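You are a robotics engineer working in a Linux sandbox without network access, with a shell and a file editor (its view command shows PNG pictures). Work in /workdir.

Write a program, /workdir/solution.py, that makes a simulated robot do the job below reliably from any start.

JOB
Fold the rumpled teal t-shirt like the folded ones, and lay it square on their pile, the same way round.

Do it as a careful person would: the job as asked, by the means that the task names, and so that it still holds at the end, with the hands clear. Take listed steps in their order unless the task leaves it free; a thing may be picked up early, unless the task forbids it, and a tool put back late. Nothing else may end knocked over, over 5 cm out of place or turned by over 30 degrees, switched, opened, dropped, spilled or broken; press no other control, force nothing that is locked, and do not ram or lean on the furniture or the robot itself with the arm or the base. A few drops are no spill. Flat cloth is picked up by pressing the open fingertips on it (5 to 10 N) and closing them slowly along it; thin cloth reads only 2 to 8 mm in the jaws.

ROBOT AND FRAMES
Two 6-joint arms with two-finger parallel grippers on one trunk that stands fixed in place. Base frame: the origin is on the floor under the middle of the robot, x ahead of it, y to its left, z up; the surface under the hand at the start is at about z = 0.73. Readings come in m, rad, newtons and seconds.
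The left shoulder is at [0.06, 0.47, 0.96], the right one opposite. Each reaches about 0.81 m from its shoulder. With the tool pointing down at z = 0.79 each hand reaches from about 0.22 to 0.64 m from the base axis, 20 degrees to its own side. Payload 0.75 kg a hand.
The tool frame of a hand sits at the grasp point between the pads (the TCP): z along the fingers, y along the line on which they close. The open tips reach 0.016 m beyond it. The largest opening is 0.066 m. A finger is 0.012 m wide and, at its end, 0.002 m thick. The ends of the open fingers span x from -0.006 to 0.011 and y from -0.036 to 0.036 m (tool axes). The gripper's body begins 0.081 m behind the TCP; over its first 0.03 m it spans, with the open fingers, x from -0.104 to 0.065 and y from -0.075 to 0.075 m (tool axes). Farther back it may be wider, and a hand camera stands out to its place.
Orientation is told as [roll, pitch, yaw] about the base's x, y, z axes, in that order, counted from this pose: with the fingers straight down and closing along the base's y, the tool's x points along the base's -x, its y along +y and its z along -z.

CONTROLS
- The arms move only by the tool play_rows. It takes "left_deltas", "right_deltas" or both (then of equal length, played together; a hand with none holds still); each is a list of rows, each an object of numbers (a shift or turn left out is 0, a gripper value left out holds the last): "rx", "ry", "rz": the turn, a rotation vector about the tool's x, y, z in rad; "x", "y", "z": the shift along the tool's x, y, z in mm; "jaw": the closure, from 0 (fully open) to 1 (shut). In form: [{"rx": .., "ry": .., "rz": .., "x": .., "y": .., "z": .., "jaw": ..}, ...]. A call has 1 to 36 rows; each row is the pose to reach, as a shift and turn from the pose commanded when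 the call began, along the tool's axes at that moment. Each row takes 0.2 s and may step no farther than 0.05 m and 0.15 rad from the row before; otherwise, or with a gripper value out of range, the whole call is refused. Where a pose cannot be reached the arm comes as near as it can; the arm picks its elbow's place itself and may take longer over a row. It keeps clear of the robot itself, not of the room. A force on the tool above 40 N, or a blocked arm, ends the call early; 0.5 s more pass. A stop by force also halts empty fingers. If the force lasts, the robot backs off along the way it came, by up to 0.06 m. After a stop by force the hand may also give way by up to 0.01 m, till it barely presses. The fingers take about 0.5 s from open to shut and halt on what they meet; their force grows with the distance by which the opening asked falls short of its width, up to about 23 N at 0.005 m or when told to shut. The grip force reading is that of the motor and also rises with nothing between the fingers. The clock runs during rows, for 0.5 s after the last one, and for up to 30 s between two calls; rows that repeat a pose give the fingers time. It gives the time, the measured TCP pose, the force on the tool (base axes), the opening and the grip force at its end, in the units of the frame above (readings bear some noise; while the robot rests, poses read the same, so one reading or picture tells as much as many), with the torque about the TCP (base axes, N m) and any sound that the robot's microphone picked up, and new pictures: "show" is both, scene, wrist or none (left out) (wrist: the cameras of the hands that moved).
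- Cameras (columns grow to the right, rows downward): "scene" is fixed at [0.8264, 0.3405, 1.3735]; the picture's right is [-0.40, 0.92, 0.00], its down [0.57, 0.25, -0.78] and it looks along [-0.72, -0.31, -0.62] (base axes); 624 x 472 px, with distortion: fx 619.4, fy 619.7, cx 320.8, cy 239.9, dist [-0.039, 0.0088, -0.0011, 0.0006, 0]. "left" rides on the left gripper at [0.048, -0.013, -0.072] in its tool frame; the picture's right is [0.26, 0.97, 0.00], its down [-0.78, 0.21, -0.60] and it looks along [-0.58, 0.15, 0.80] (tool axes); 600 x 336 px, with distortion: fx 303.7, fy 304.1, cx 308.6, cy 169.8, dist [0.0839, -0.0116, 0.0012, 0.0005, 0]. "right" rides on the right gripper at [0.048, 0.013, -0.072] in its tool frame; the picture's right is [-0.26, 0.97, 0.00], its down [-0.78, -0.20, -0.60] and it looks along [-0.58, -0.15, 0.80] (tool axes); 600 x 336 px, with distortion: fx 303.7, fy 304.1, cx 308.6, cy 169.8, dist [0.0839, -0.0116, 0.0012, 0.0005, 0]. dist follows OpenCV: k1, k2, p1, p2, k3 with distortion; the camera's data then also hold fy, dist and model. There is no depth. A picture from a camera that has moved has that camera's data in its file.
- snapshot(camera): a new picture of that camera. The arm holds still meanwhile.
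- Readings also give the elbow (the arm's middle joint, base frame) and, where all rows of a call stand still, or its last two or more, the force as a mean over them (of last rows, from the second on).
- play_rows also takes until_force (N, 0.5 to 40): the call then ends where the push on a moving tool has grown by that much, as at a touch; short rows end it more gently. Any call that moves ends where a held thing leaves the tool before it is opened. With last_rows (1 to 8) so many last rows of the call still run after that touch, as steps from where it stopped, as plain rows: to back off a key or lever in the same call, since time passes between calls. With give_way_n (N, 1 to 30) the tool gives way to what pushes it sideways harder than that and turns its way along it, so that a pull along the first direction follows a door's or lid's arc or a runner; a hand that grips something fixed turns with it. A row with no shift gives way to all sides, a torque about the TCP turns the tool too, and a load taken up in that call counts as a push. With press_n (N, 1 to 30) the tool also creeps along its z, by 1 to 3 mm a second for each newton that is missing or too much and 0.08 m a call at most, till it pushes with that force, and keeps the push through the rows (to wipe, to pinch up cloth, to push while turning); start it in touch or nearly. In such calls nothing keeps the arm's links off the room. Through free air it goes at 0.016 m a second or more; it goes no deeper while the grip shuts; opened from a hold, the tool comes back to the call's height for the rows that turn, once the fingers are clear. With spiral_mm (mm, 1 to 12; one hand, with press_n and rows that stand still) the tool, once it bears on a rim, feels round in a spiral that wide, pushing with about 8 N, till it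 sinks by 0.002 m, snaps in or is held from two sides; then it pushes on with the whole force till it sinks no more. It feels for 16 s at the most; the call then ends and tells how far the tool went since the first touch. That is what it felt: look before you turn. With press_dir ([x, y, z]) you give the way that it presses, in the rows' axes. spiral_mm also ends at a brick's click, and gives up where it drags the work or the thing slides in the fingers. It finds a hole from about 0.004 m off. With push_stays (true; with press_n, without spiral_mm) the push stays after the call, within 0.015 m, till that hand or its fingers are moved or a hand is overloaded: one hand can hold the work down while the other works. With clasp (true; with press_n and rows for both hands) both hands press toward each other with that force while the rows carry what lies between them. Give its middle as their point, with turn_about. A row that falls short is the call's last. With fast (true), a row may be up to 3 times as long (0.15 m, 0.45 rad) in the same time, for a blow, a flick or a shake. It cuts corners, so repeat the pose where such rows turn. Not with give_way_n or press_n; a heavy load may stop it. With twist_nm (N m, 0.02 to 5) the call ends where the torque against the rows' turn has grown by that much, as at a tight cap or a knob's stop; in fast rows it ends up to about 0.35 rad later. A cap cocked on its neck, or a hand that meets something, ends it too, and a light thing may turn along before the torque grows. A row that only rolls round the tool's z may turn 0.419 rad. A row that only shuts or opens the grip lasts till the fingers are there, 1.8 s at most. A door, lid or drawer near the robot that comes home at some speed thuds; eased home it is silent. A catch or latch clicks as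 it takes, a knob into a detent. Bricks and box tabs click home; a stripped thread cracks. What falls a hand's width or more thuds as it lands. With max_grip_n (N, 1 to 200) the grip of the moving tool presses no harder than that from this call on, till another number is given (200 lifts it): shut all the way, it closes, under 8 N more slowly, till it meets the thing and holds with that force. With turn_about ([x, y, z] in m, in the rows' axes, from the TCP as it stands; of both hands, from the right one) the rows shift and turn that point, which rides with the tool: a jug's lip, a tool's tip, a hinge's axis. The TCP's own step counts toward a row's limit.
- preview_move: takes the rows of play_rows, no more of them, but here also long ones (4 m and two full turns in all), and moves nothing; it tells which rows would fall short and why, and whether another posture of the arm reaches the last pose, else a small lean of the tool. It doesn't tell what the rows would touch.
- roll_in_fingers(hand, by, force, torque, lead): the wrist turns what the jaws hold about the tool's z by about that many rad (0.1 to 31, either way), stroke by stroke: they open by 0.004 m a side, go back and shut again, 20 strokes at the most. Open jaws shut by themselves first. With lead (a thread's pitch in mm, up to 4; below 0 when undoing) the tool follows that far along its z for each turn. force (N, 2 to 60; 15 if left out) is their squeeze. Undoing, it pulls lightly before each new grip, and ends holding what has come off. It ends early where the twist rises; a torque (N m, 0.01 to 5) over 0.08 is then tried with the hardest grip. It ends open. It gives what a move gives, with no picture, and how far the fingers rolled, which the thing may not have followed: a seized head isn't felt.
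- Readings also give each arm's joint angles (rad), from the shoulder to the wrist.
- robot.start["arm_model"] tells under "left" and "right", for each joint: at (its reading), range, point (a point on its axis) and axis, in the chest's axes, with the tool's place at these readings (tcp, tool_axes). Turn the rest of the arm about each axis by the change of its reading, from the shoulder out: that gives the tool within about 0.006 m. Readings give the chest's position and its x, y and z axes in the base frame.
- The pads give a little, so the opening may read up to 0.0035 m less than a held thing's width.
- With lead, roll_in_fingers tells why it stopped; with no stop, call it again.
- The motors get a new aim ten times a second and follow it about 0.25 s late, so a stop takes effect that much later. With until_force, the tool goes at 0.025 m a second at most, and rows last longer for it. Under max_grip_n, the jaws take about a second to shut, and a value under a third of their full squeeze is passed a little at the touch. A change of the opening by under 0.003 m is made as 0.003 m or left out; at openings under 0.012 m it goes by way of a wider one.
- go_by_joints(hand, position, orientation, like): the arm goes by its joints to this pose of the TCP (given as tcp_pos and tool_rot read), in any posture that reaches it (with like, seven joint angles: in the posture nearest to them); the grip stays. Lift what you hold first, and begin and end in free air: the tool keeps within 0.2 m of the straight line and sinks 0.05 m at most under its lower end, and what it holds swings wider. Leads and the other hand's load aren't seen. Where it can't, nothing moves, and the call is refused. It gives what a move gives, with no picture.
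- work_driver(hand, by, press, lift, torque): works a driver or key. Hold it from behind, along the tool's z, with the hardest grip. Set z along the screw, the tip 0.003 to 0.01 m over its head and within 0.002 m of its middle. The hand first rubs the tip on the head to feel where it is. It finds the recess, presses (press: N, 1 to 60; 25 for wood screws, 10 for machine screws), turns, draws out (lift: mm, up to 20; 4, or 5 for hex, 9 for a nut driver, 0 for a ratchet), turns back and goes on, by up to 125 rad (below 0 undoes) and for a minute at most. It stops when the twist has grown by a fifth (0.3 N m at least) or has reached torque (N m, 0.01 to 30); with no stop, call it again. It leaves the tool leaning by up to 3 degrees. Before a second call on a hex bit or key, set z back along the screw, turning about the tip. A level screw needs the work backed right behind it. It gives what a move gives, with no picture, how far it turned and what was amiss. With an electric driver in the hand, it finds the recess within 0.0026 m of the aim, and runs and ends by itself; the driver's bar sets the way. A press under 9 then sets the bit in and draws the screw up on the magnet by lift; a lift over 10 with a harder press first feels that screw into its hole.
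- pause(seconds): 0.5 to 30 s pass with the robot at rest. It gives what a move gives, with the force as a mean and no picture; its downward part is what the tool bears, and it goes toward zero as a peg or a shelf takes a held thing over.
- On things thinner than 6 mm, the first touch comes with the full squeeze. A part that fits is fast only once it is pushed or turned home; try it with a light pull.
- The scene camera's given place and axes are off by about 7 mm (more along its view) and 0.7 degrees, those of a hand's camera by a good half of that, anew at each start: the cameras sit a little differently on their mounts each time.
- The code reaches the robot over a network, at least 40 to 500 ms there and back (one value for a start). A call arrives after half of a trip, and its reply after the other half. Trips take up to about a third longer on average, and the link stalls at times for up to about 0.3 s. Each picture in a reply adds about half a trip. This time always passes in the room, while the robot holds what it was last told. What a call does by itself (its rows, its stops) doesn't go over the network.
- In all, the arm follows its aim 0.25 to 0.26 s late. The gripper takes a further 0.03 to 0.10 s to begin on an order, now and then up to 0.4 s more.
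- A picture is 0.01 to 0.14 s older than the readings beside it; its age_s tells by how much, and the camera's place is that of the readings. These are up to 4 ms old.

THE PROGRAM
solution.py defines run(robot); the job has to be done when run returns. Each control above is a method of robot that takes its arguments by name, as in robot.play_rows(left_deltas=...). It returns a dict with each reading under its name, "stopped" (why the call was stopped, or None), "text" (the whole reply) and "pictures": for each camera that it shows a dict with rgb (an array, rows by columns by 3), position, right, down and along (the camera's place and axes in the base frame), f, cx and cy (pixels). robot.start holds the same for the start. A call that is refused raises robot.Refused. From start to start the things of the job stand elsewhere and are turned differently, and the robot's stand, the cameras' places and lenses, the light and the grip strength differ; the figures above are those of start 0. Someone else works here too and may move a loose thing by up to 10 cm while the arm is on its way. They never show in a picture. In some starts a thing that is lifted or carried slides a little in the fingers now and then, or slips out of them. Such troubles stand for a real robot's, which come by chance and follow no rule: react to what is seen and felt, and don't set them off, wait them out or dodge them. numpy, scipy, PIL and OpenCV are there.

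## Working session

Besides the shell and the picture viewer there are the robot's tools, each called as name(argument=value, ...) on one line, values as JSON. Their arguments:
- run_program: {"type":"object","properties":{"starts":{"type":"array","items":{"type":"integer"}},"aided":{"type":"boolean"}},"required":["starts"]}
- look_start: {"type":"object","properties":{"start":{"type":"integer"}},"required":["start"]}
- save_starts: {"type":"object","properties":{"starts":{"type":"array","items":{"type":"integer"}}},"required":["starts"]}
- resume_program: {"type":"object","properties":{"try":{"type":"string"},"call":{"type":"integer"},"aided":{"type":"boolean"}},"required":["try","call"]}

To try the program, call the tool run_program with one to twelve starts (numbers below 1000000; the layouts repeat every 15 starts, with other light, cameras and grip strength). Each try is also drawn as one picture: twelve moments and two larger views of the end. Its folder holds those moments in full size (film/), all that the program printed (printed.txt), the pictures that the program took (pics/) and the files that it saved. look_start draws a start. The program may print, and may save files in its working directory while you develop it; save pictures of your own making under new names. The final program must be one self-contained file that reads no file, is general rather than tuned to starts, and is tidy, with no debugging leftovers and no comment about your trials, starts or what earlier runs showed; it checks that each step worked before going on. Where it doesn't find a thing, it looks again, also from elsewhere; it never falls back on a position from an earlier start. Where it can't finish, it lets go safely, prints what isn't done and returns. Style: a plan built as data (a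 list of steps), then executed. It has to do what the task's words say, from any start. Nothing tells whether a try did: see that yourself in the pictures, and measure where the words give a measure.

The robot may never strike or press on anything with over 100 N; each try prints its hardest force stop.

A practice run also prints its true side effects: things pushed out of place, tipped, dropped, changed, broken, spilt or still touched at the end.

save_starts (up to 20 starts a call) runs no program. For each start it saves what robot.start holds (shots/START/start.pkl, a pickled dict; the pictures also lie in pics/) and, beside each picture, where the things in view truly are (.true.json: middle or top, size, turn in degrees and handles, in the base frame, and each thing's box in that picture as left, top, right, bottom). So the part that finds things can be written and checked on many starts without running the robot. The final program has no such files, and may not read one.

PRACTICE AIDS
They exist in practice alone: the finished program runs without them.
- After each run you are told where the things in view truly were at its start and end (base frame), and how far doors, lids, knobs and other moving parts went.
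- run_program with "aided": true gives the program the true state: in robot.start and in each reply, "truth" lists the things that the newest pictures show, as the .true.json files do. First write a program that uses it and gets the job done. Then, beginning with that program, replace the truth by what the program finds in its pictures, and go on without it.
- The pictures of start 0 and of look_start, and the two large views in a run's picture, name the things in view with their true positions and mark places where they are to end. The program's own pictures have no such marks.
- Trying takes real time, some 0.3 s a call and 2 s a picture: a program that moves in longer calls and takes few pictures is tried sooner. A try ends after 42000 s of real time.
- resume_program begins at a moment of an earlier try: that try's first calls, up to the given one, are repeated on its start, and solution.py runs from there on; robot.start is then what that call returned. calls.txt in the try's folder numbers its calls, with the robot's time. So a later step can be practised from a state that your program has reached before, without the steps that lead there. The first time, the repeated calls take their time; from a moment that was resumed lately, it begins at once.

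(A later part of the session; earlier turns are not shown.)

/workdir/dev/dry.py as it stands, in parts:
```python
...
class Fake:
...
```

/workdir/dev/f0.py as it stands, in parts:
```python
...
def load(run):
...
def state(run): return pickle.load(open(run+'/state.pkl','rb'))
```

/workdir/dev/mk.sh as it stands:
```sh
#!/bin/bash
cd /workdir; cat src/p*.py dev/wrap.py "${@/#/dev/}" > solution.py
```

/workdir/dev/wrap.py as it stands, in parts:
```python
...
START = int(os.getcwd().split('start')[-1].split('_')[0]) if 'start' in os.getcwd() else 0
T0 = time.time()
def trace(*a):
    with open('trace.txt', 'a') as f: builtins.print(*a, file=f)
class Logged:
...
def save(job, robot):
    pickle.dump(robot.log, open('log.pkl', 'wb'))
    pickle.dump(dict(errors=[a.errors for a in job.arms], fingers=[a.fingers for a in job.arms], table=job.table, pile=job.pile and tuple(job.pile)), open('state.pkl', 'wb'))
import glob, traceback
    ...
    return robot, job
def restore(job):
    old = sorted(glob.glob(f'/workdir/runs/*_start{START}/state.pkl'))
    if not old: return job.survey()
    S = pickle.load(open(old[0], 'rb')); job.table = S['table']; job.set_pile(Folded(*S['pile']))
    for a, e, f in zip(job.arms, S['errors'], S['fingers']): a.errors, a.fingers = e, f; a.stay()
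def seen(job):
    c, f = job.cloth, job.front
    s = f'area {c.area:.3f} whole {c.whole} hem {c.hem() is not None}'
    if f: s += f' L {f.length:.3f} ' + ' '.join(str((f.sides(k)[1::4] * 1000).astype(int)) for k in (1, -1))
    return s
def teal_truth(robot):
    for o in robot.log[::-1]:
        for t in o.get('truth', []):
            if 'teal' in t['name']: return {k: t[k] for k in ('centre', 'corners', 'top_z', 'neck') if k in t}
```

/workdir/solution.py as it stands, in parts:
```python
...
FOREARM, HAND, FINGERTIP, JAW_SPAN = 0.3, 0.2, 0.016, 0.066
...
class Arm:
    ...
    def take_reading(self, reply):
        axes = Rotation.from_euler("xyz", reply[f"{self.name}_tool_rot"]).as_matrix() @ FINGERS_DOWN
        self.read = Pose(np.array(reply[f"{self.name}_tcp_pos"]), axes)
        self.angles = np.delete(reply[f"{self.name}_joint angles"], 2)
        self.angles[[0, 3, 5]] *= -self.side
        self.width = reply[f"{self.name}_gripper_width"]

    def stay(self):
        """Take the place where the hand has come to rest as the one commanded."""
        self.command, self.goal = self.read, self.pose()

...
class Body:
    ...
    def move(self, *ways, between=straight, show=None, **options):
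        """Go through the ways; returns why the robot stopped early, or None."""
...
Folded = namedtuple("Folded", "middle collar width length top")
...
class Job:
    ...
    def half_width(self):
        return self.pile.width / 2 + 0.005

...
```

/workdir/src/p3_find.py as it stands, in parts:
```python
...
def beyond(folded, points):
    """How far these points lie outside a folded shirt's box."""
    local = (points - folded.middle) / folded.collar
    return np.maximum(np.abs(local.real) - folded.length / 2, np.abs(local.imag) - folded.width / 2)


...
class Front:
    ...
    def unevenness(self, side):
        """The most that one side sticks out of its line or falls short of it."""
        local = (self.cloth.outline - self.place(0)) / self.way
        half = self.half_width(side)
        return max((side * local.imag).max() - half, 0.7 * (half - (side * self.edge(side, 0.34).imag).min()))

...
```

View /workdir/viz/a.png

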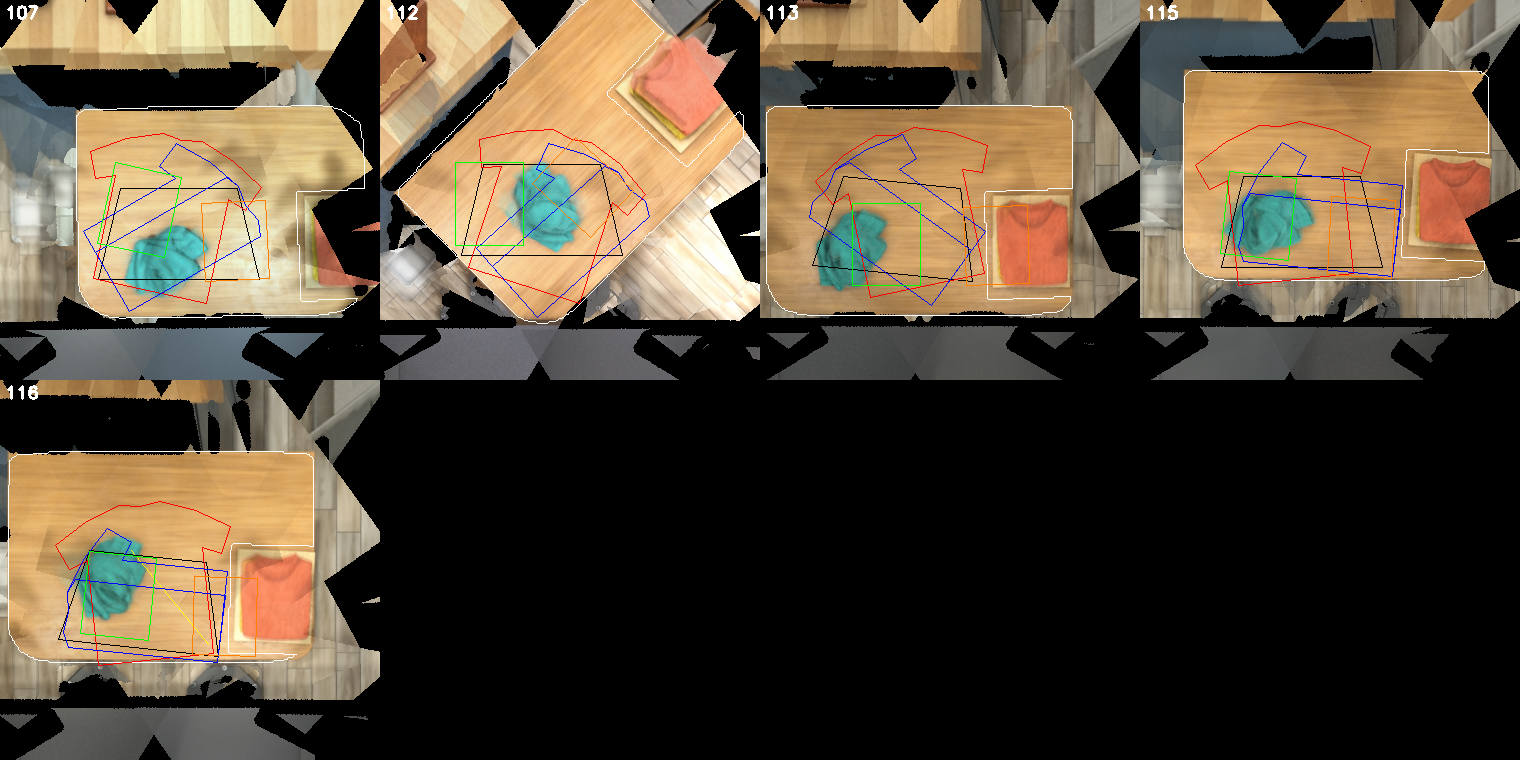

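```bash
cd /workdir; python3 - <<'E'
s=open('dev/wrap.py').read()
a=s.index('def restore(job)'); b=s.index('def teal_truth')
s=s[:a]+'''def restore(job):
    old = sorted(glob.glob(f'/workdir/runs/*_start{START}/state.pkl'))
    if not old: return False
    S = pickle.load(open(old[0], 'rb')); job.table = S['table']; job.pile = job.home = Folded(*S.get('home', S['pile']))
    for a, e, f in zip(job.arms, S['errors'], S['fingers']): a.errors, a.fingers = e, f; a.stay()
    return True
def seen(job):
    c, f, p = job.cloth, job.front, job.package
    s = f'A {c.area:.3f}' + ('' if c.whole else ' part') + (' hem' if job.hem is not None else '')
    if f: s += f' L {f.length:.3f} half {f.half_width(1):.3f} {f.half_width(-1):.3f} unev {f.unevenness(1):.3f} {f.unevenness(-1):.3f} skew {np.angle(f.way/(f.neck-c.emblem)):.2f}'
    if p: s += f' pkg {p.width:.3f}x{p.length:.3f} out {beyond(p, c.outline).max():.3f}'
    if p and job.on_pile: s += f' off {np.round((p.middle-job.pile.middle)/job.pile.collar, 3)} {np.angle(p.collar/job.pile.collar):.2f}'
    return s
def note(*a):
    trace('##', *a)
    with open('notes.txt', 'a') as f: builtins.print(*a, file=f)
def rigid(robot):
    tr = {x['name']: x for o in robot.log for x in o.get('truth', [])}
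    return ' '.join(f"{k.split()[-2 if 'shirt' in k else -1][0]}{tr[k]['centre'][:2]}{tr[k]['yaw']:.0f}" for k in ('linen board', 'folded orange t-shirt') if k in tr)
'''+s[b:]
s=s.replace("pile=job.pile and tuple(job.pile))","pile=job.pile and tuple(job.pile), home=job.home and tuple(job.home))")
open('dev/wrap.py','w').write(s)
E
cat > dev/x7.py <<'E'
plain_run, plain_print = run, print
def instrument(robot):
    global PLAN, print
    def print(*a): note(*a)
    def wrap(name, before=None, after=None):
        inner = getattr(Job, name)
        def outer(job, *a, **k):
            old = robot.tag
            if before: before(job, *a, **k)
            try: return inner(job, *a, **k)
            finally:
                if after: after(job, *a, **k)
                robot.tag = old
        setattr(Job, name, outer)
    def tag(t): return lambda job, *a, **k: setattr(robot, 'tag', t)
    def looked(job):
        if job.cloth is not None: note(f'  [{len(robot.log)-1}] {(time.time()-T0)/60:.0f}min', seen(job))
        save(job, robot)
    def made(job, r): robot.arms = job.arms; JOB.append(job); RESTORE and restore(job); SETUP(job)
    wrap('__init__', after=made); wrap('look', tag('look'), looked); wrap('survey', tag('survey'))
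    wrap('measure_pile', tag('pile'), lambda job, near: job.pile and note('    pile', np.round(job.pile.middle, 3), round(np.degrees(np.angle(job.pile.collar))), rigid(robot)))
    wrap('perform', lambda job, move, *a: note(f'    cost {move.cost:.1f}', np.round([move.holds[0].middle, move.holds[-1].middle], 2), np.degrees(np.angle([move.holds[0].line, move.holds[-1].line])).round()))
    wrap('pinch', after=lambda job, poses, o: note('    grip', [a.width for a in poses]))
    wrap('let_go', lambda job, arms, *a: note('    held', [a.width for a in arms]))
    wrap('pull_taut', after=lambda job, *a: note('    span', round(np.linalg.norm(np.subtract(*[a.goal.position + FINGERTIP * a.goal.axes[:, 2] for a in job.arms])), 3)))
    for step in PLAN: wrap(step.act.__name__, tag(step.act.__name__))
    PLAN = [s._replace(act=getattr(Job, s.act.__name__), name=s.act.__name__) for s in PLAN]
JOB = []; RESTORE = True; SETUP = lambda job: None
def run(robot):
    robot = Logged(robot); instrument(robot); vary()
    try: plain_run(robot)
    except Exception: note(traceback.format_exc()[-900:]); plain_print('CRASH')
    finally:
        save(JOB[0], robot); note(teal_truth(robot), rigid(robot))
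    plain_print(' '.join(l.strip()[:12] for l in open('notes.txt') if l[0] not in ' {' or 'setback' in l))
E
cat > dev/y.py <<'E'
def vary():
    global MOST_STEPS, HEM_INSET, TAUT_FORCE
    MOST_STEPS = 12
    HEM_INSET = {105: 0.003, 107: -0.001, 111: 0.003, 113: -0.001, 115: 0.001, 116: 0.001}[START]
    TAUT_FORCE = {105: 20, 107: 14, 111: 20, 113: 14, 115: 26, 116: 26}[START]
E
dev/mk.sh x7.py y.py; cat > dev/g3.py <<'E'
# dry run of solution.py's run() from a logged call; pictures are stale
import sys,os,pickle,numpy as np
sys.path.insert(0,'/workdir/dev'); from dry import Fake
run,call=sys.argv[1],int(sys.argv[2])
d='/tmp/x_start'+run.split('start')[1]; os.makedirs(d,exist_ok=True); os.chdir(d); os.system('rm -f trace.txt notes.txt')
g={}; exec(open('/workdir/solution.py').read(),g)
log=pickle.load(open(f'/workdir/runs/{run}/log.pkl','rb'))
f=Fake(g,log[call]); f.Refused=type('Refused',(Exception,),{})
g['Cloth'].has_moved=lambda s,v:False
# serve the logged pictures for the overviews
L=[i for i,o in enumerate(log) if o.get('tag')=='look' and o.get('pictures')]; V=g['Job'].views_from
def views_from(job,postures):
    out=V(job,postures)
    if postures is g['OVERVIEWS'] and len(L)>=3:
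        out=[]
        for i in L[:3]:
            for a in job.arms: a.take_reading(log[i]); out.append(g['View'](a,log[i]['pictures'][a.name]))
        del L[:3]
        job.body.move(g['Way']({a:a.goal for a in job.arms}))
    return out
g['Job'].views_from=views_from
v=g['vary']
def vary(): v(); g['MOST_STEPS']=int(sys.argv[3])
g['vary']=vary
g['run'](f); print('bad',f.bad); os.system('cat notes.txt')
E
python3 dev/g3.py 012_start113 0 5 2>&1 | tail -40 | cut -c1-200
```

```text
  [4] 0min A 0.027
shake_out
    cost 2.1 [0.35+0.19j 0.29+0.08j] [137.  84.]
    grip [0.003, 0.003]
    span 0.44
    held [0.003, 0.003]
  [16] 0min A 0.096 hem
lay_flat
    cost 5.6 [0.52+0.09j 0.24-0.02j] [ 94. 102.]
    grip [0.003, 0.003]
    held [0.003, 0.003]
  [26] 0min A 0.138 hem L 0.425 half 0.169 0.147 unev 0.072 0.050 skew 0.05
fold_side
    cost 4.9 [0.4 -0.07j 0.32+0.06j] [166. 102.]
    grip [0.003, 0.003]
    held [0.003, 0.003]
  [36] 0min A 0.114 hem L 0.427 half 0.167 0.105 unev 0.070 0.003 skew -0.01
tuck_side
    cost 0.1 [0.45+0.05j 0.47+0.05j] [95. 95.]
    grip [0.003, 0.003]
    held [0.003, 0.003]
  [46] 0min A 0.089 L 0.432 half 0.096 0.121 unev 0.002 0.001 skew -0.09
fold_side
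    cost 1.6 [0.35+0.04j 0.34+0.11j] [92. 96.]
    grip [0.003, 0.003]
    held [0.003, 0.003]
Not done: fold_side; tuck_side; halve; draw_pile; stack; return_pile
{'centre': [0.351, 0.192, 0.762], 'corners': [[0.24, 0.217, 0.734], [0.426, 0.089, 0.739], [0.458, 0.173, 0.732], [0.258, 0.271, 0.733]], 'top_z': 0.841, 'neck': [0.437, 0.19, 0.735]} b[0.375, -0.305]
shake_out lay_flat fold_side tuck_side fold_side Not done: fo
bad 0
```

```bash
cd /workdir; ls; wc -l src/*; cat dev/y.py; cat dev/x7.py; cat dev/wrap.py
```

```text
dev
mont.py
pics
runs
shots
solution.py
src
src_old
start0
viz
  263 src/p1_arm.py
  260 src/p2_view.py
  268 src/p3_find.py
  207 src/p4_plan.py
  475 src/p5_job.py
 1473 total
def vary():
    global MOST_STEPS, HEM_INSET, TAUT_FORCE
    MOST_STEPS = 12
    HEM_INSET = {105: 0.003, 107: -0.001, 111: 0.003, 113: -0.001, 115: 0.001, 116: 0.001}[START]
    TAUT_FORCE = {105: 20, 107: 14, 111: 20, 113: 14, 115: 26, 116: 26}[START]
plain_run, plain_print = run, print
def instrument(robot):
    global PLAN, print
    def print(*a): note(*a)
    def wrap(name, before=None, after=None):
        inner = getattr(Job, name)
        def outer(job, *a, **k):
            old = robot.tag
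            if before: before(job, *a, **k)
            try: return inner(job, *a, **k)
            finally:
                if after: after(job, *a, **k)
                robot.tag = old
        setattr(Job, name, outer)
    def tag(t): return lambda job, *a, **k: setattr(robot, 'tag', t)
    def looked(job):
        if job.cloth is not None: note(f'  [{len(robot.log)-1}] {(time.time()-T0)/60:.0f}min', seen(job))
        save(job, robot)
    def made(job, r): robot.arms = job.arms; JOB.append(job); RESTORE and restore(job); SETUP(job)
    wrap('__init__', after=made); wrap('look', tag('look'), looked); wrap('survey', tag('survey'))
    wrap('measure_pile', tag('pile'), lambda job, near: job.pile and note('    pile', np.round(job.pile.middle, 3), round(np.degrees(np.angle(job.pile.collar))), rigid(robot)))
    wrap('perform', lambda job, move, *a: note(f'    cost {move.cost:.1f}', np.round([move.holds[0].middle, move.holds[-1].middle], 2), np.degrees(np.angle([move.holds[0].line, move.holds[-1].line])).round()))
    wrap('pinch', after=lambda job, poses, o: note('    grip', [a.width for a in poses]))
    wrap('let_go', lambda job, arms, *a: note('    held', [a.width for a in arms]))
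    wrap('pull_taut', after=lambda job, *a: note('    span', round(np.linalg.norm(np.subtract(*[a.goal.position + FINGERTIP * a.goal.axes[:, 2] for a in job.arms])), 3)))
    for step in PLAN: wrap(step.act.__name__, tag(step.act.__name__))
    PLAN = [s._replace(act=getattr(Job, s.act.__name__), name=s.act.__name__) for s in PLAN]
JOB = []; RESTORE = True; SETUP = lambda job: None
def run(robot):
    robot = Logged(robot); instrument(robot); vary()
    try: plain_run(robot)
    except Exception: note(traceback.format_exc()[-900:]); plain_print('CRASH')
    finally:
        save(JOB[0], robot); note(teal_truth(robot), rigid(robot))
    plain_print(' '.join(l.strip()[:12] for l in open('notes.txt') if l[0] not in ' {' or 'setback' in l))


# ==== development wrapper
import os, pickle, time, builtins
np.set_printoptions(precision=3, suppress=True, linewidth=160)
START = int(os.getcwd().split('start')[-1].split('_')[0]) if 'start' in os.getcwd() else 0
T0 = time.time()
def trace(*a):
    with open('trace.txt', 'a') as f: builtins.print(*a, file=f)
class Logged:
    def __init__(s, robot):
        s.r, s.start, s.Refused, s.log, s.tag, s.arms = robot, robot.start, robot.Refused, [dict(robot.start, tag='start')], '', ()
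    def play_rows(s, **k):
        o = s.r.play_rows(**k); n = len(k.get('left_deltas') or k.get('right_deltas'))
        s.log.append(dict(o, tag=s.tag, goal={a.name: tuple(a.goal) for a in s.arms}))
        extra = [f'{k}:{v}' for k, v in o.items() if not any(k.endswith(e) for e in ('_tcp_pos','_tool_rot','_force',' force','_moment','_width',' angles','_elbow','z of','position','axes','truth','pictures','text','time_s','goal','tag')) and v is not None]
        trace(f"[{len(s.log)-1}] {s.tag} n={n} t={o.get('time_s')} real={time.time()-T0:.0f}", *[f"{a.name[0]}:{a.goal.position} e={(np.array(o[a.name+'_tcp_pos'])-a.command.position)*1000} F={o[a.name+'_ft_force']} w={o[a.name+'_gripper_width']}" for a in s.arms if a.name+'_deltas' in k], *extra, *[x for x in o.get('pictures') or {}])
        return o
    def go_by_joints(s, **k):
        o = s.r.go_by_joints(**k); s.log.append(dict(o, tag=s.tag)); h = k['hand']
        trace(f"[{len(s.log)-1}] joints t={o.get('time_s')} e={(np.array(o[h+'_tcp_pos'])-k['position'])*1000}")
        return o
def save(job, robot):
    pickle.dump(robot.log, open('log.pkl', 'wb'))
    pickle.dump(dict(errors=[a.errors for a in job.arms], fingers=[a.fingers for a in job.arms], table=job.table, pile=job.pile and tuple(job.pile), home=job.home and tuple(job.home)), open('state.pkl', 'wb'))
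import glob, traceback
def begin(robot):
    robot = Logged(robot); job = Job(robot); robot.arms = job.arms
    return robot, job
def restore(job):
    old = sorted(glob.glob(f'/workdir/runs/*_start{START}/state.pkl'))
    if not old: return False
    S = pickle.load(open(old[0], 'rb')); job.table = S['table']; job.pile = job.home = Folded(*S.get('home', S['pile']))
    for a, e, f in zip(job.arms, S['errors'], S['fingers']): a.errors, a.fingers = e, f; a.stay()
    return True
def seen(job):
    c, f, p = job.cloth, job.front, job.package
    s = f'A {c.area:.3f}' + ('' if c.whole else ' part') + (' hem' if job.hem is not None else '')
    if f: s += f' L {f.length:.3f} half {f.half_width(1):.3f} {f.half_width(-1):.3f} unev {f.unevenness(1):.3f} {f.unevenness(-1):.3f} skew {np.angle(f.way/(f.neck-c.emblem)):.2f}'
    if p: s += f' pkg {p.width:.3f}x{p.length:.3f} out {beyond(p, c.outline).max():.3f}'
    if p and job.on_pile: s += f' off {np.round((p.middle-job.pile.middle)/job.pile.collar, 3)} {np.angle(p.collar/job.pile.collar):.2f}'
    return s
def note(*a):
    trace('##', *a)
    with open('notes.txt', 'a') as f: builtins.print(*a, file=f)
def rigid(robot):
    tr = {x['name']: x for o in robot.log for x in o.get('truth', [])}
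    return ' '.join(f"{k.split()[-2 if 'shirt' in k else -1][0]}{tr[k]['centre'][:2]}{tr[k]['yaw']:.0f}" for k in ('linen board', 'folded orange t-shirt') if k in tr)
def teal_truth(robot):
    for o in robot.log[::-1]:
        for t in o.get('truth', []):
            if 'teal' in t['name']: return {k: t[k] for k in ('centre', 'corners', 'top_z', 'neck') if k in t}
```

```bash
cd /workdir; cat src/p5_job.py
```

```text
# ---------------------------------------------------------------- the job

def mirrored(*points):
    return np.r_[points, np.conj(points)]


SHAKE = Drape(0.44, [(0.34, 0.33), (0.29, 0.22), (0.0, 0.025)], mirrored(0.22j, 0.27 + 0.17j))
FLATTEN = Drape(0.29, [(0.41, 0.45), (0.29, 0.35), (0.04, 0.05), (0.0, 0.02)],
                mirrored(-0.01 + 0.16j, 0.33 + 0.19j, 0.42 + 0.1j))
FOLD = Drape(None, [(0.33, 0.35), (0.17, 0.18), (0.04, 0.05), (0.0, 0.02)],
             mirrored(-0.015 + 0.21j, 0.11 + 0.21j, 0.24 + 0.2j, 0.27 + 0.12j))
TUCK = Drape(None, [(0.01, 0.05), (0.055, 0.11), (0.09, 0.11), (0.01, 0.035), (-0.015, 0.02)], None)
HALVE = Drape(None, [(0.24, 0.255), (0.03, 0.05), (0.0, 0.025)], mirrored(-0.03 + 0.1j, 0.21 + 0.1j), 0.22)
STACK = Drape(None, [(0.22, 0.255), (0.205, 0.215), (0.03, 0.05), (0.0, 0.025)], None)

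# A fold comes to lie this far beyond the line on which it was pinched.
FOLD_BULGE, CREST_BULGE = 0.02, 0.018
# The rounded edges of a shirt on the pile make it look this much smaller all round.
ROUNDING = 0.006
HEM_INSET, FOLD_STRETCH, FOLD_OPENING, PINCH_HEIGHT = 0.003, 0.015, 0.035, 0.001
TAUT_FORCE, PULL_FORCE, PUSH_FORCE = 14, 10, 4
# The board under the pile: its top, its rim beside the shirts, and the way over which a slant grows e-fold in a push.
BOARD_Z, BOARD_RIM, SLEW = TABLE_Z + 0.008, 0.022, 0.177
LONGEST_SLIDE = 0.135


def shifted(poses, shift):
    return {arm: Pose(pose.position + shift, pose.axes) for arm, pose in poses.items()}


def parted(poses, shift):
    """The left hand shifted this way and the right hand the other."""
    return {arm: Pose(pose.position + at(arm.side * shift, 0.0), pose.axes) for arm, pose in poses.items()}


def cheapest(moves):
    return min(moves, key=lambda move: move.cost)


def ring(middle, radius):
    return middle + radius * np.exp(0.25j * np.pi * np.arange(8))


class Job:
    """What the robot knows of the table, and the steps and tests that PLAN is made of."""

    def __init__(self, robot):
        self.body = Body(robot)
        self.arms = self.body.arms
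        self.samples = {}
        self.table = self.pile = self.home = self.cloth = self.hem = self.front = self.package = None
        self.on_pile = self.pile_moved = False
        self.held, self.empty_pinches, self.stack_miss = (), 0, 0j

    # -------------------------------------------------------- looking

    def travel(self, poses, opening, show=None):
        """Bring hands to these poses through free air; a hand that is not needed gets out of the way first."""
        rests = {arm: posture(arm, *OVERVIEWS[-1]) for arm in self.arms if arm not in poses}
        rests = {arm: rest for arm, rest in rests.items() if rows_needed(arm.goal, rest) > 0.5}
        stopped = (rests and self.body.move(Way(rests), between=by_joints)
                   or self.body.move(Way(poses, opening), Way(poses), between=by_joints, show=show))
        if stopped:
            raise Setback(stopped)

    def view_from(self, poses):
        self.travel(poses, JAW_SPAN, "wrist")
        views = self.body.views()
        self.samples.update((view.arm, view) for view in views)
        return views

    def views_from(self, postures):
        return [view for numbers in postures for view in self.view_from({arm: posture(arm, *numbers) for arm in self.arms})]

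    def close_views(self, points, z, count, earlier=()):
        arm, views = min(self.arms, key=lambda arm: abs(flat(arm.shoulder) - points.mean())), list(earlier)
        for _ in range(count):
            views += self.view_from({arm: vantage(self.samples[arm], points, z, views)})
        return views

    def survey(self):
        """Calibrate the arms and find the table and the pile; a second round looks from other places."""
        views = []
        for offset in (0, (-0.02, 0.03, -0.01, 0.15, 0.05, -0.05)):
            views += self.views_from(np.add(SURVEY, offset))
            for arm in self.arms:
                mask_fingers(arm, views)
            table = find_table(views) if len(calibrate(self.arms, views)) >= 10 else None
            near = None if table is None else spot_pile(views, table)
            if near is not None:
                self.measure_pile(near)
                self.table = table
                return
        raise Setback("the table or the pile cannot be made out")

    def measure_pile(self, near):
        """Find the pile close to a point: by its orange shirt, or by the teal one once that covers it."""
        views = []
        for radius in (0.14, 0.19, 0.24):
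            views = self.close_views(ring(near, radius), TABLE_Z + 0.06, 2 if views else 3, views)
            pile = self.pile_under_shirt(views) if self.on_pile else find_pile(views, near)
            if pile:
                self.pile = pile
                self.home = self.home if self.pile_moved else pile
                return
        raise Setback("the pile cannot be made out")

    def pile_under_shirt(self, views):
        cloth = Cloth(views, self.cloth.z)
        package = cloth.folded(cloth.z) if cloth.whole else None
        if package is None:
            return None
        slant, offset = package.collar / self.package.collar, self.pile.middle - self.package.middle
        self.cloth, self.package = cloth, package
        return self.pile._replace(middle=package.middle + slant * offset, collar=slant * self.pile.collar)

    def look(self):
        """Find the shirt and work out how it lies."""
        if self.table is None:
            self.survey()
        self.hem = self.front = self.package = None
        if self.on_pile:
            self.cloth = Cloth(self.close_views(ring(self.pile.middle, 0.16), self.pile.top, 3), self.pile.top + 0.018)
            self.on_pile = self.cloth.area > 0 and (self.cloth.inside(ring(self.pile.middle, 0.06)) > 0).any()
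        if not self.on_pile:
            views = self.views_from(OVERVIEWS)
            self.cloth = Cloth(views)
            if not self.cloth.whole:
                views += self.views_from([numbers for numbers in SURVEY if numbers not in OVERVIEWS])
                self.cloth = Cloth(views)
            if self.cloth.area < 0.008:
                raise Setback("the shirt cannot be found")
            if self.cloth.area < 0.055:
                self.cloth = Cloth(views, TABLE_Z + 0.02)
            elif self.is_pile_home():
                self.hem, self.front = self.cloth.hem(), self.cloth.front()
        self.package = self.cloth.folded(self.cloth.z)

    def room(self, *piles):
        """How far each cell of ROOM_GRID lies inside the table's edge and clear of the pile, or piles."""
        return np.min([self.table] + [beyond(pile, ROOM_GRID.points) - 0.04 for pile in (self.pile, *piles)], 0)

    # -------------------------------------------------------- tests

    @property
    def width(self):
        return self.pile.width + 2 * ROUNDING

    @property
    def length(self):
        return self.pile.length + 2 * ROUNDING

    def is_pile_home(self):
        return abs(self.pile.middle - self.home.middle) < 0.03 and abs(np.angle(self.pile.collar / self.home.collar)) < 0.3

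    def is_at_hand(self):
        return not self.on_pile and self.is_pile_home() and self.pinch_effort(*self.cloth.tips(0.024, self.held), LOOSE) < 20

    def shows_hem(self):
        return self.hem is not None

    def lies_face_up(self):
        return self.front is not None

    def is_neat(self, side):
        return abs(self.front.half_width(side) - self.width / 2) < 0.018 and self.front.unevenness(side) < 0.014

    def has_one_fold(self):
        return self.front is not None and len(self.front.open) == 1 and self.is_neat(-self.front.open[0])

    def is_strip(self):
        return (self.front is not None and self.is_neat(1) and self.is_neat(-1)
                and abs(self.front.half_width(1) + self.front.half_width(-1) - self.width) < 0.018)

    def is_folded(self):
        package = self.package
        return (package is not None and abs(package.width - self.width) < 0.026 and abs(package.length - self.length) < 0.026
                and beyond(package, self.cloth.outline).max() < 0.017)

    def is_ready_to_stack(self):
        return self.is_folded() and (self.on_pile or self.is_pile_near())

    def is_pile_near(self):
        return self.stack_effort(self.pile) < self.stack_effort(self.station()) + 3

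    def is_stacked(self):
        if not (self.on_pile and self.is_folded()):
            return False
        misses = (corners_of(self.package) - corners_of(self.pile._replace(width=self.width, length=self.length))) / self.pile.collar
        return max(np.abs(misses.real).max(), np.abs(misses.imag).max()) < 0.023

    def is_done(self):
        return self.is_stacked() and self.is_pile_home()

    # -------------------------------------------------------- handling cloth

    def pinch(self, poses, opening):
        """Set the open fingertips on the cloth and close them along it; each empty pinch makes the next go deeper."""
        body, height = self.body, PINCH_HEIGHT - 0.002 * min(self.empty_pinches, 2)
        poses = {arm: Pose(pose.position + (height + 0.008 * abs(pose.axes[2, 0])) * UP, pose.axes)
                 for arm, pose in poses.items()}
        self.travel(shifted(poses, 0.14 * UP), opening)
        if body.move(Way(shifted(poses, 0.035 * UP), rows=4), show="wrist") or not all([arm.settle() for arm in poses]):
            raise Setback("the hands cannot get at the shirt")
        if self.cloth.has_moved(body.views()):
            raise Setback("the shirt has been moved")
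        stopped = body.move(Way(shifted(poses, 0.012 * UP)), Way(poses, rows=2), Way(poses, 0.0))
        if stopped:
            raise Setback(stopped)
        if min(arm.width for arm in poses) < 0.0008:
            self.empty_pinches += 1
            raise Setback("a pinch came up empty")

    def let_go(self, arms, away=0j):
        """Open the hands where they are, then take them up."""
        poses = {arm: arm.goal for arm in arms}
        if self.body.move(Way(poses, 0.03), Way(shifted(poses, at(away, 0.025)), rows=2), Way(shifted(poses, at(away, 0.14)))):
            self.body.move(Way({arm: Pose(arm.goal.position + 0.1 * UP, arm.goal.axes) for arm in arms}, 0.03))

    def withdraw(self):
        """Open and raise whichever hand is down at the table."""
        low = [arm for arm in self.arms if arm.pose().position[2] < TABLE_Z + 0.13]
        if low:
            self.let_go(low)

    def pull_taut(self, poses, line, most):
        """Part the hands until the cloth between them pulls; returns how far each went."""
        self.body.move(Way(parted(poses, 0.015 * line), rows=2))
        self.body.move(Way(parted(poses, most * line)), until_force=TAUT_FORCE)
        return np.mean([arm.side * (flat(arm.goal.position - pose.position) / line).real for arm, pose in poses.items()]) * line

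    def perform(self, move, opening, drape=None, spread=0.0):
        """Pinch, carry and let go. Where the drape begins, the cloth may be spread by up to so much."""
        self.pinch(move.poses[0], opening)
        hang, last = len(move.holds) - len((drape or TUCK).way) + 1 if drape else 3, move.holds[-1]
        ways = [Way(poses) for poses in move.poses]
        stopped = self.body.move(*ways[1:hang])
        if spread > 0.03 and not stopped:
            gained = self.pull_taut(move.poses[hang - 1], last.line, spread / 2)
            ways = [Way(parted(poses, gained)) for poses in move.poses]
        if self.body.move(*ways[hang - bool(stopped):]):
            self.body.move(ways[-1])
        self.held = [flat(arm.goal.position + FINGERTIP * arm.goal.axes[:, 2]) for arm in move.poses[0]]
        self.let_go(move.poses[0], 0.015 * unit(last.middle - move.holds[-2].middle))

    def pinch_effort(self, first, second, leans=ROUGH):
        return np.min([effort(self.arms, [hold], leans) for hold in pinches(first, second)], 0)

    def takes(self, first, second, leans=FINE):
        """The ways of pinching two points that are not much harder than the easiest."""
        holds = pinches(first, second)
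        efforts = [effort(self.arms, [hold], leans) for hold in holds]
        return [hold for hold, own in zip(holds, efforts) if own < min(efforts) + 4]

    # -------------------------------------------------------- steps with the shirt

    def fetch(self):
        """Drag the shirt by one end to where both hands can take it."""
        if not (self.on_pile or self.is_pile_home()):
            return self.return_pile()
        places = ROOM_GRID.points[::6, ::6][self.room()[::6, ::6] > 0.05]
        tips, floor = ([self.pile.middle] * 2, self.pile.top) if self.on_pile else (self.cloth.tips(0.024), TABLE_Z)
        moves = []
        for tip, other in (tips, tips[::-1]):
            apart = np.abs(other - places)
            costs = (self.pinch_effort(places, places + unit(other - places) * np.clip(apart, 0.3, SHAKE.span))
                     + excess((0.38 - apart) / 0.03) + 5 * np.abs(places - tip))
            for arm in self.arms:
                best = np.argmin(costs + excess((np.abs(places - flat(arm.shoulder)) - 0.64) / 0.02))
                holds = [Hold(tip + share * (places[best] - tip), z, unit(places[best] - tip))
                         for share, z in ((0, floor), (0.1, floor + 0.08), (0.5, floor + 0.12), (1, TABLE_Z + 0.025))]
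                move = plan_move([arm], holds, LOOSE)
                moves.append(move._replace(cost=move.cost + costs[best]))
        self.perform(cheapest(moves), 0.04)

    def shake_out(self):
        """Lift the shirt by its two furthest tips, pull it taut and lay it down again."""
        def afterwards(place):
            return self.pinch_effort(place(0.25 + 0.145j), place(0.25 - 0.145j))

        tips = self.cloth.tips(0.024, self.held)
        drape = SHAKE._replace(span=max(abs(tips[0] - tips[1]), 0.28))
        move = cheapest(plan_drape(self.arms, self.room(), pinch, drape, 1, afterwards, LOOSE) for pinch in self.takes(*tips, LOOSE))
        self.perform(move, 0.04, drape, SHAKE.span - drape.span)

    def lay_flat(self):
        """Lift the shirt by the corners of its hem and lay it down with the print on top."""
        def afterwards(place):
            return np.min([self.pinch_effort(place(0.015 + offset), place(0.395 + offset)) for offset in (0.07j, -0.07j)], 0)

        way, emblem = unit(self.hem[-1] - self.hem[0]), self.cloth.emblem
        first, last = self.hem[0] + way * (0.014 + 1j * HEM_INSET), self.hem[-1] + way * (-0.014 + 1j * HEM_INSET)
        face_up = emblem is not None and ((emblem - first) / way).imag > 0.24 and self.cloth.reach(emblem, 1j * way) > 0.08
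        move = cheapest(plan_drape(self.arms, self.room(), pinch, FLATTEN, np.sign((pinch.line / way).real) * (-1 if face_up else 1),
                                   afterwards) for pinch in self.takes(first, last))
        self.perform(move, FOLD_OPENING, FLATTEN)

    def tuck_holds(self, pinch, inward):
        trail = np.sign((inward / (-1j * pinch.line)).real)
        return [pinch] + drape_holds(TUCK._replace(span=pinch.span + FOLD_STRETCH), pinch.middle, pinch.line, trail)

    def fold_side(self):
        """Lift the shirt by a line beside its middle and lay it down on the side that hangs behind.

        An earlier fold on the other side falls open meanwhile.
        """
        offset, front, moves = self.width / 2 - FOLD_BULGE, self.front, []

        def afterwards(collar_side, place):
            ends, inward = (place(2 * offset + 0.19j), place(2 * offset - 0.19j)), place(0) - place(1)
            across = Hold(place(offset), TABLE_Z, 1j * (place(1j * collar_side) - place(0)), self.width - 0.024)
            return effort(self.arms, self.tuck_holds(pinches(*ends)[0], inward)) + effort(self.arms, [across], WRY)

        for side in front.open or [min((1, -1), key=front.unevenness)]:
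            for pinch in self.takes(*front.ends(side * min(offset, front.half_width(side) - 0.012))):
                trail = np.sign((-side * 1j * front.way / (-1j * pinch.line)).real)
                moves.append(plan_drape(self.arms, self.room(), pinch, FOLD._replace(span=pinch.span + FOLD_STRETCH), trail,
                                        partial(afterwards, np.sign((front.way / pinch.line).real))))
        self.perform(cheapest(moves), FOLD_OPENING, FOLD)

    def tuck_side(self):
        """Lift the second fold line just high enough for the open side to slip under it."""
        front, side = self.front, self.front.open[0]
        offset = self.width / 2 - FOLD_BULGE + 0.7 * (self.width / 2 - front.half_width(-side))
        self.perform(cheapest(plan_move(self.arms, self.tuck_holds(pinch, -side * 1j * front.way))
                              for pinch in self.takes(*front.ends(side * offset))), FOLD_OPENING)

    def halve(self):
        """Lift the strip across its middle and lay it down on its lower half, clear of the pile's way."""
        front, station = self.front, self.station()

        def afterwards(place):
            collar = place(1) - place(0)
            return (effort(self.arms, [Hold(place(0), TABLE_Z, 1j * collar, self.width - 0.034)], WRY)
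                    + 0.5 * np.angle(collar / station.collar) ** 2)

        room = self.room(*(station._replace(middle=middle + 0.02j * station.collar)
                           for middle in np.linspace(self.pile.middle, station.middle, 5)))
        middle = front.place(front.length - self.length + 0.005)
        pinch = pinches(*(middle + way * (self.cloth.reach(middle, way) - 0.011) for way in (1j * front.way, -1j * front.way)))[0]
        self.perform(plan_drape(self.arms, room, pinch, HALVE._replace(span=pinch.span + 0.005), 1, afterwards), FOLD_OPENING, HALVE)

    def stack_holds(self, pile, span, length):
        return drape_holds(STACK._replace(span=span), pile.middle + pile.collar * (CREST_BULGE - length / 2), 1j * pile.collar, 1, pile.top)

    def stack_effort(self, pile):
        holds = self.stack_holds(pile._replace(collar=pile.collar + 0 * pile.middle), self.width - 0.029, self.length)
        return effort(self.arms, holds[::-1])

    def stack(self):
        """Lift the folded shirt by the corners of its bottom fold and lay it down on the pile, collar first."""
        package, pile = self.package, self.pile
        corners = package.middle + package.collar * (0.012 - package.length / 2 + np.array([1j, -1j]) * (package.width / 2 - 0.017))
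        pinch = pinches(*corners)[0]
        if self.on_pile:
            pinch = pinch._replace(z=pile.top + 0.002)
            self.stack_miss += 0.7 * (package.middle - pile.middle)
        holds = self.stack_holds(pile._replace(middle=pile.middle - self.stack_miss), pinch.span + 0.005, package.length)
        lift = lifting(pinch, holds[0], swing_between(pinch.line, holds[0].line), holds[0].z - pinch.z)
        self.perform(plan_move(self.arms, [pinch] + lift + holds), 0.05, STACK)
        self.on_pile = True

    # -------------------------------------------------------- steps with the pile

    def station(self):
        """The nearest place on the table at which both hands can lay a shirt on the pile."""
        home = self.home
        shifts = np.add.outer(np.linspace(-0.15, 0.1, 11), 1j * np.linspace(-0.42, 0.42, 43)).ravel()
        shifts = home.collar * shifts[np.abs(shifts.real) <= 0.5 * np.abs(shifts.imag)]
        margins = ROOM_GRID.sample(self.table, corners_of(home)[:, None] + shifts)
        costs = (self.stack_effort(home._replace(middle=home.middle + shifts)) + 25 * np.abs(shifts)
                 + excess((np.minimum(margins[:, np.abs(shifts).argmin(), None], 0.02) - margins) / 0.005).sum(0))
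        return home._replace(middle=home.middle + shifts[costs.argmin()])

    def slide_pile(self, goal, pull):
        """Move the pile a stretch toward a goal: pull the board by a fingertip on its rim, or push it by its edge.

        The spot that is touched is the one that also turns the board the way the goal lies.
        """
        body, pile, sign = self.body, self.pile, -1 if pull else 1
        shift = goal.middle - pile.middle
        shift /= np.ceil(abs(shift) / LONGEST_SLIDE)
        side = max((1j, -1j, 1, -1), key=lambda side: (-sign * shift / pile.collar / side).real)
        half = (pile.length if side.real else pile.width) / 2 + (BOARD_RIM / 2 if pull else BOARD_RIM)
        spots = side * (half + 1j * np.linspace(-0.07, 0.07, 29))
        slant = np.clip(np.angle(goal.collar / pile.collar), -abs(shift), abs(shift))
        ways = shift + spots * pile.collar * (np.exp(1j * slant) - 1)
        best = np.argmin(np.abs(np.angle(-sign * spots * pile.collar / ways) * (np.exp(sign * np.abs(ways) / SLEW) - 1) - slant))
        touch, outward = pile.middle + pile.collar * spots[best], side * pile.collar
        points = [touch + (0 if pull else 0.018 * outward), touch + ways[best] + 0.012 * unit(ways[best])]
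        first, last = cheapest(poking(arm, points, BOARD_Z if pull else TABLE_Z, -outward) for arm in self.arms).poses
        arm, aside = next(iter(first)), at(0.015 * outward, 0.0)
        self.travel(shifted(first, 2 * aside + 0.13 * UP), 0.0)
        if (body.move(Way(shifted(first, aside + 0.012 * UP), rows=10), Way(shifted(first, 0.5 * aside + 0.008 * UP)))
                or not arm.settle() or body.move(Way(shifted(first, 0.005 * UP)), Way(first))):
            raise Setback("the hand cannot get at the board")
        self.pile_moved = True
        body.move(Way(first, rows=4), Way(last, rows=int(abs(shift) / 0.014) + 1),
                  press_n=PULL_FORCE if pull else PUSH_FORCE, press_dir=(-arm.command.axes[2]).tolist())
        rest = {arm: arm.pose()}
        body.move(Way(shifted(rest, 0.06 * UP + (0 if pull else aside))), Way(shifted(rest, 3 * aside + 0.22 * UP)),
                  Way(shifted(rest, 3 * aside + 0.18 * UP), rows=2))
        arm.settle()
        self.measure_pile(pile.middle + shift)

    def draw_pile(self):
        self.measure_pile(self.pile.middle)
        for _ in range(5):
            if not self.is_pile_near():
                self.slide_pile(self.station(), pull=True)

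    def return_pile(self):
        """Push the pile back, stopping a little short so that the board stays on the table."""
        goal = self.home._replace(middle=self.home.middle + 0.008 * unit(self.pile.middle - self.home.middle))
        self.measure_pile(self.pile.middle)
        for _ in range(5):
            if abs(self.pile.middle - goal.middle) > 0.018:
                self.slide_pile(goal, pull=False)


# ---------------------------------------------------------------- the plan

Step = namedtuple("Step", "name act done")

PLAN = [
    Step("bring the shirt within reach of both hands", Job.fetch, Job.is_at_hand),
    Step("shake it out until its hem shows", Job.shake_out, Job.shows_hem),
    Step("lay it flat and face up", Job.lay_flat, Job.lies_face_up),
    Step("fold one side under", Job.fold_side, Job.has_one_fold),
    Step("tuck the other side under", Job.tuck_side, Job.is_strip),
    Step("fold it in half", Job.halve, Job.is_folded),
    Step("draw the pile within reach of both hands", Job.draw_pile, Job.is_ready_to_stack),
    Step("lay the shirt square on the pile", Job.stack, Job.is_stacked),
    Step("slide the pile back to its place", Job.return_pile, Job.is_done),
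]
MOST_STEPS, MOST_REPEATS = 30, 3


def execute(job, plan):
    """Look, then take the step after the furthest one whose result shows; returns the steps that are left.

    Where an early step keeps failing, the shirt is taken up afresh.
    """
    left, taken = plan, []
    for _ in range(MOST_STEPS):
        try:
            job.look()
            left = plan[next((k for k in range(len(plan), 0, -1) if plan[k - 1].done(job)), 0):]
            if not left:
                break
            step = left[0]
            if taken[-MOST_REPEATS:] == [step] * MOST_REPEATS and not job.is_folded():
                step = plan[1] if step not in plan[:2] else plan[0]
            taken.append(step)
            print(step.name)
            step.act(job)
        except (Setback, job.body.robot.Refused) as setback:
            print(f"  setback: {setback}")
            job.withdraw()
    return left


def run(robot):
    job = Job(robot)
    left = execute(job, PLAN)
    try:
        if left and job.pile_moved and not job.is_pile_home():
            job.return_pile()
        job.travel({arm: posture(arm, *OVERVIEWS[-1]) for arm in job.arms}, JAW_SPAN)
    except (Setback, robot.Refused) as setback:
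        print(f"  setback: {setback}")
        job.withdraw()
    print("Not done: " + "; ".join(step.name for step in left) if left else "Done: the shirt lies folded on the pile.")
```

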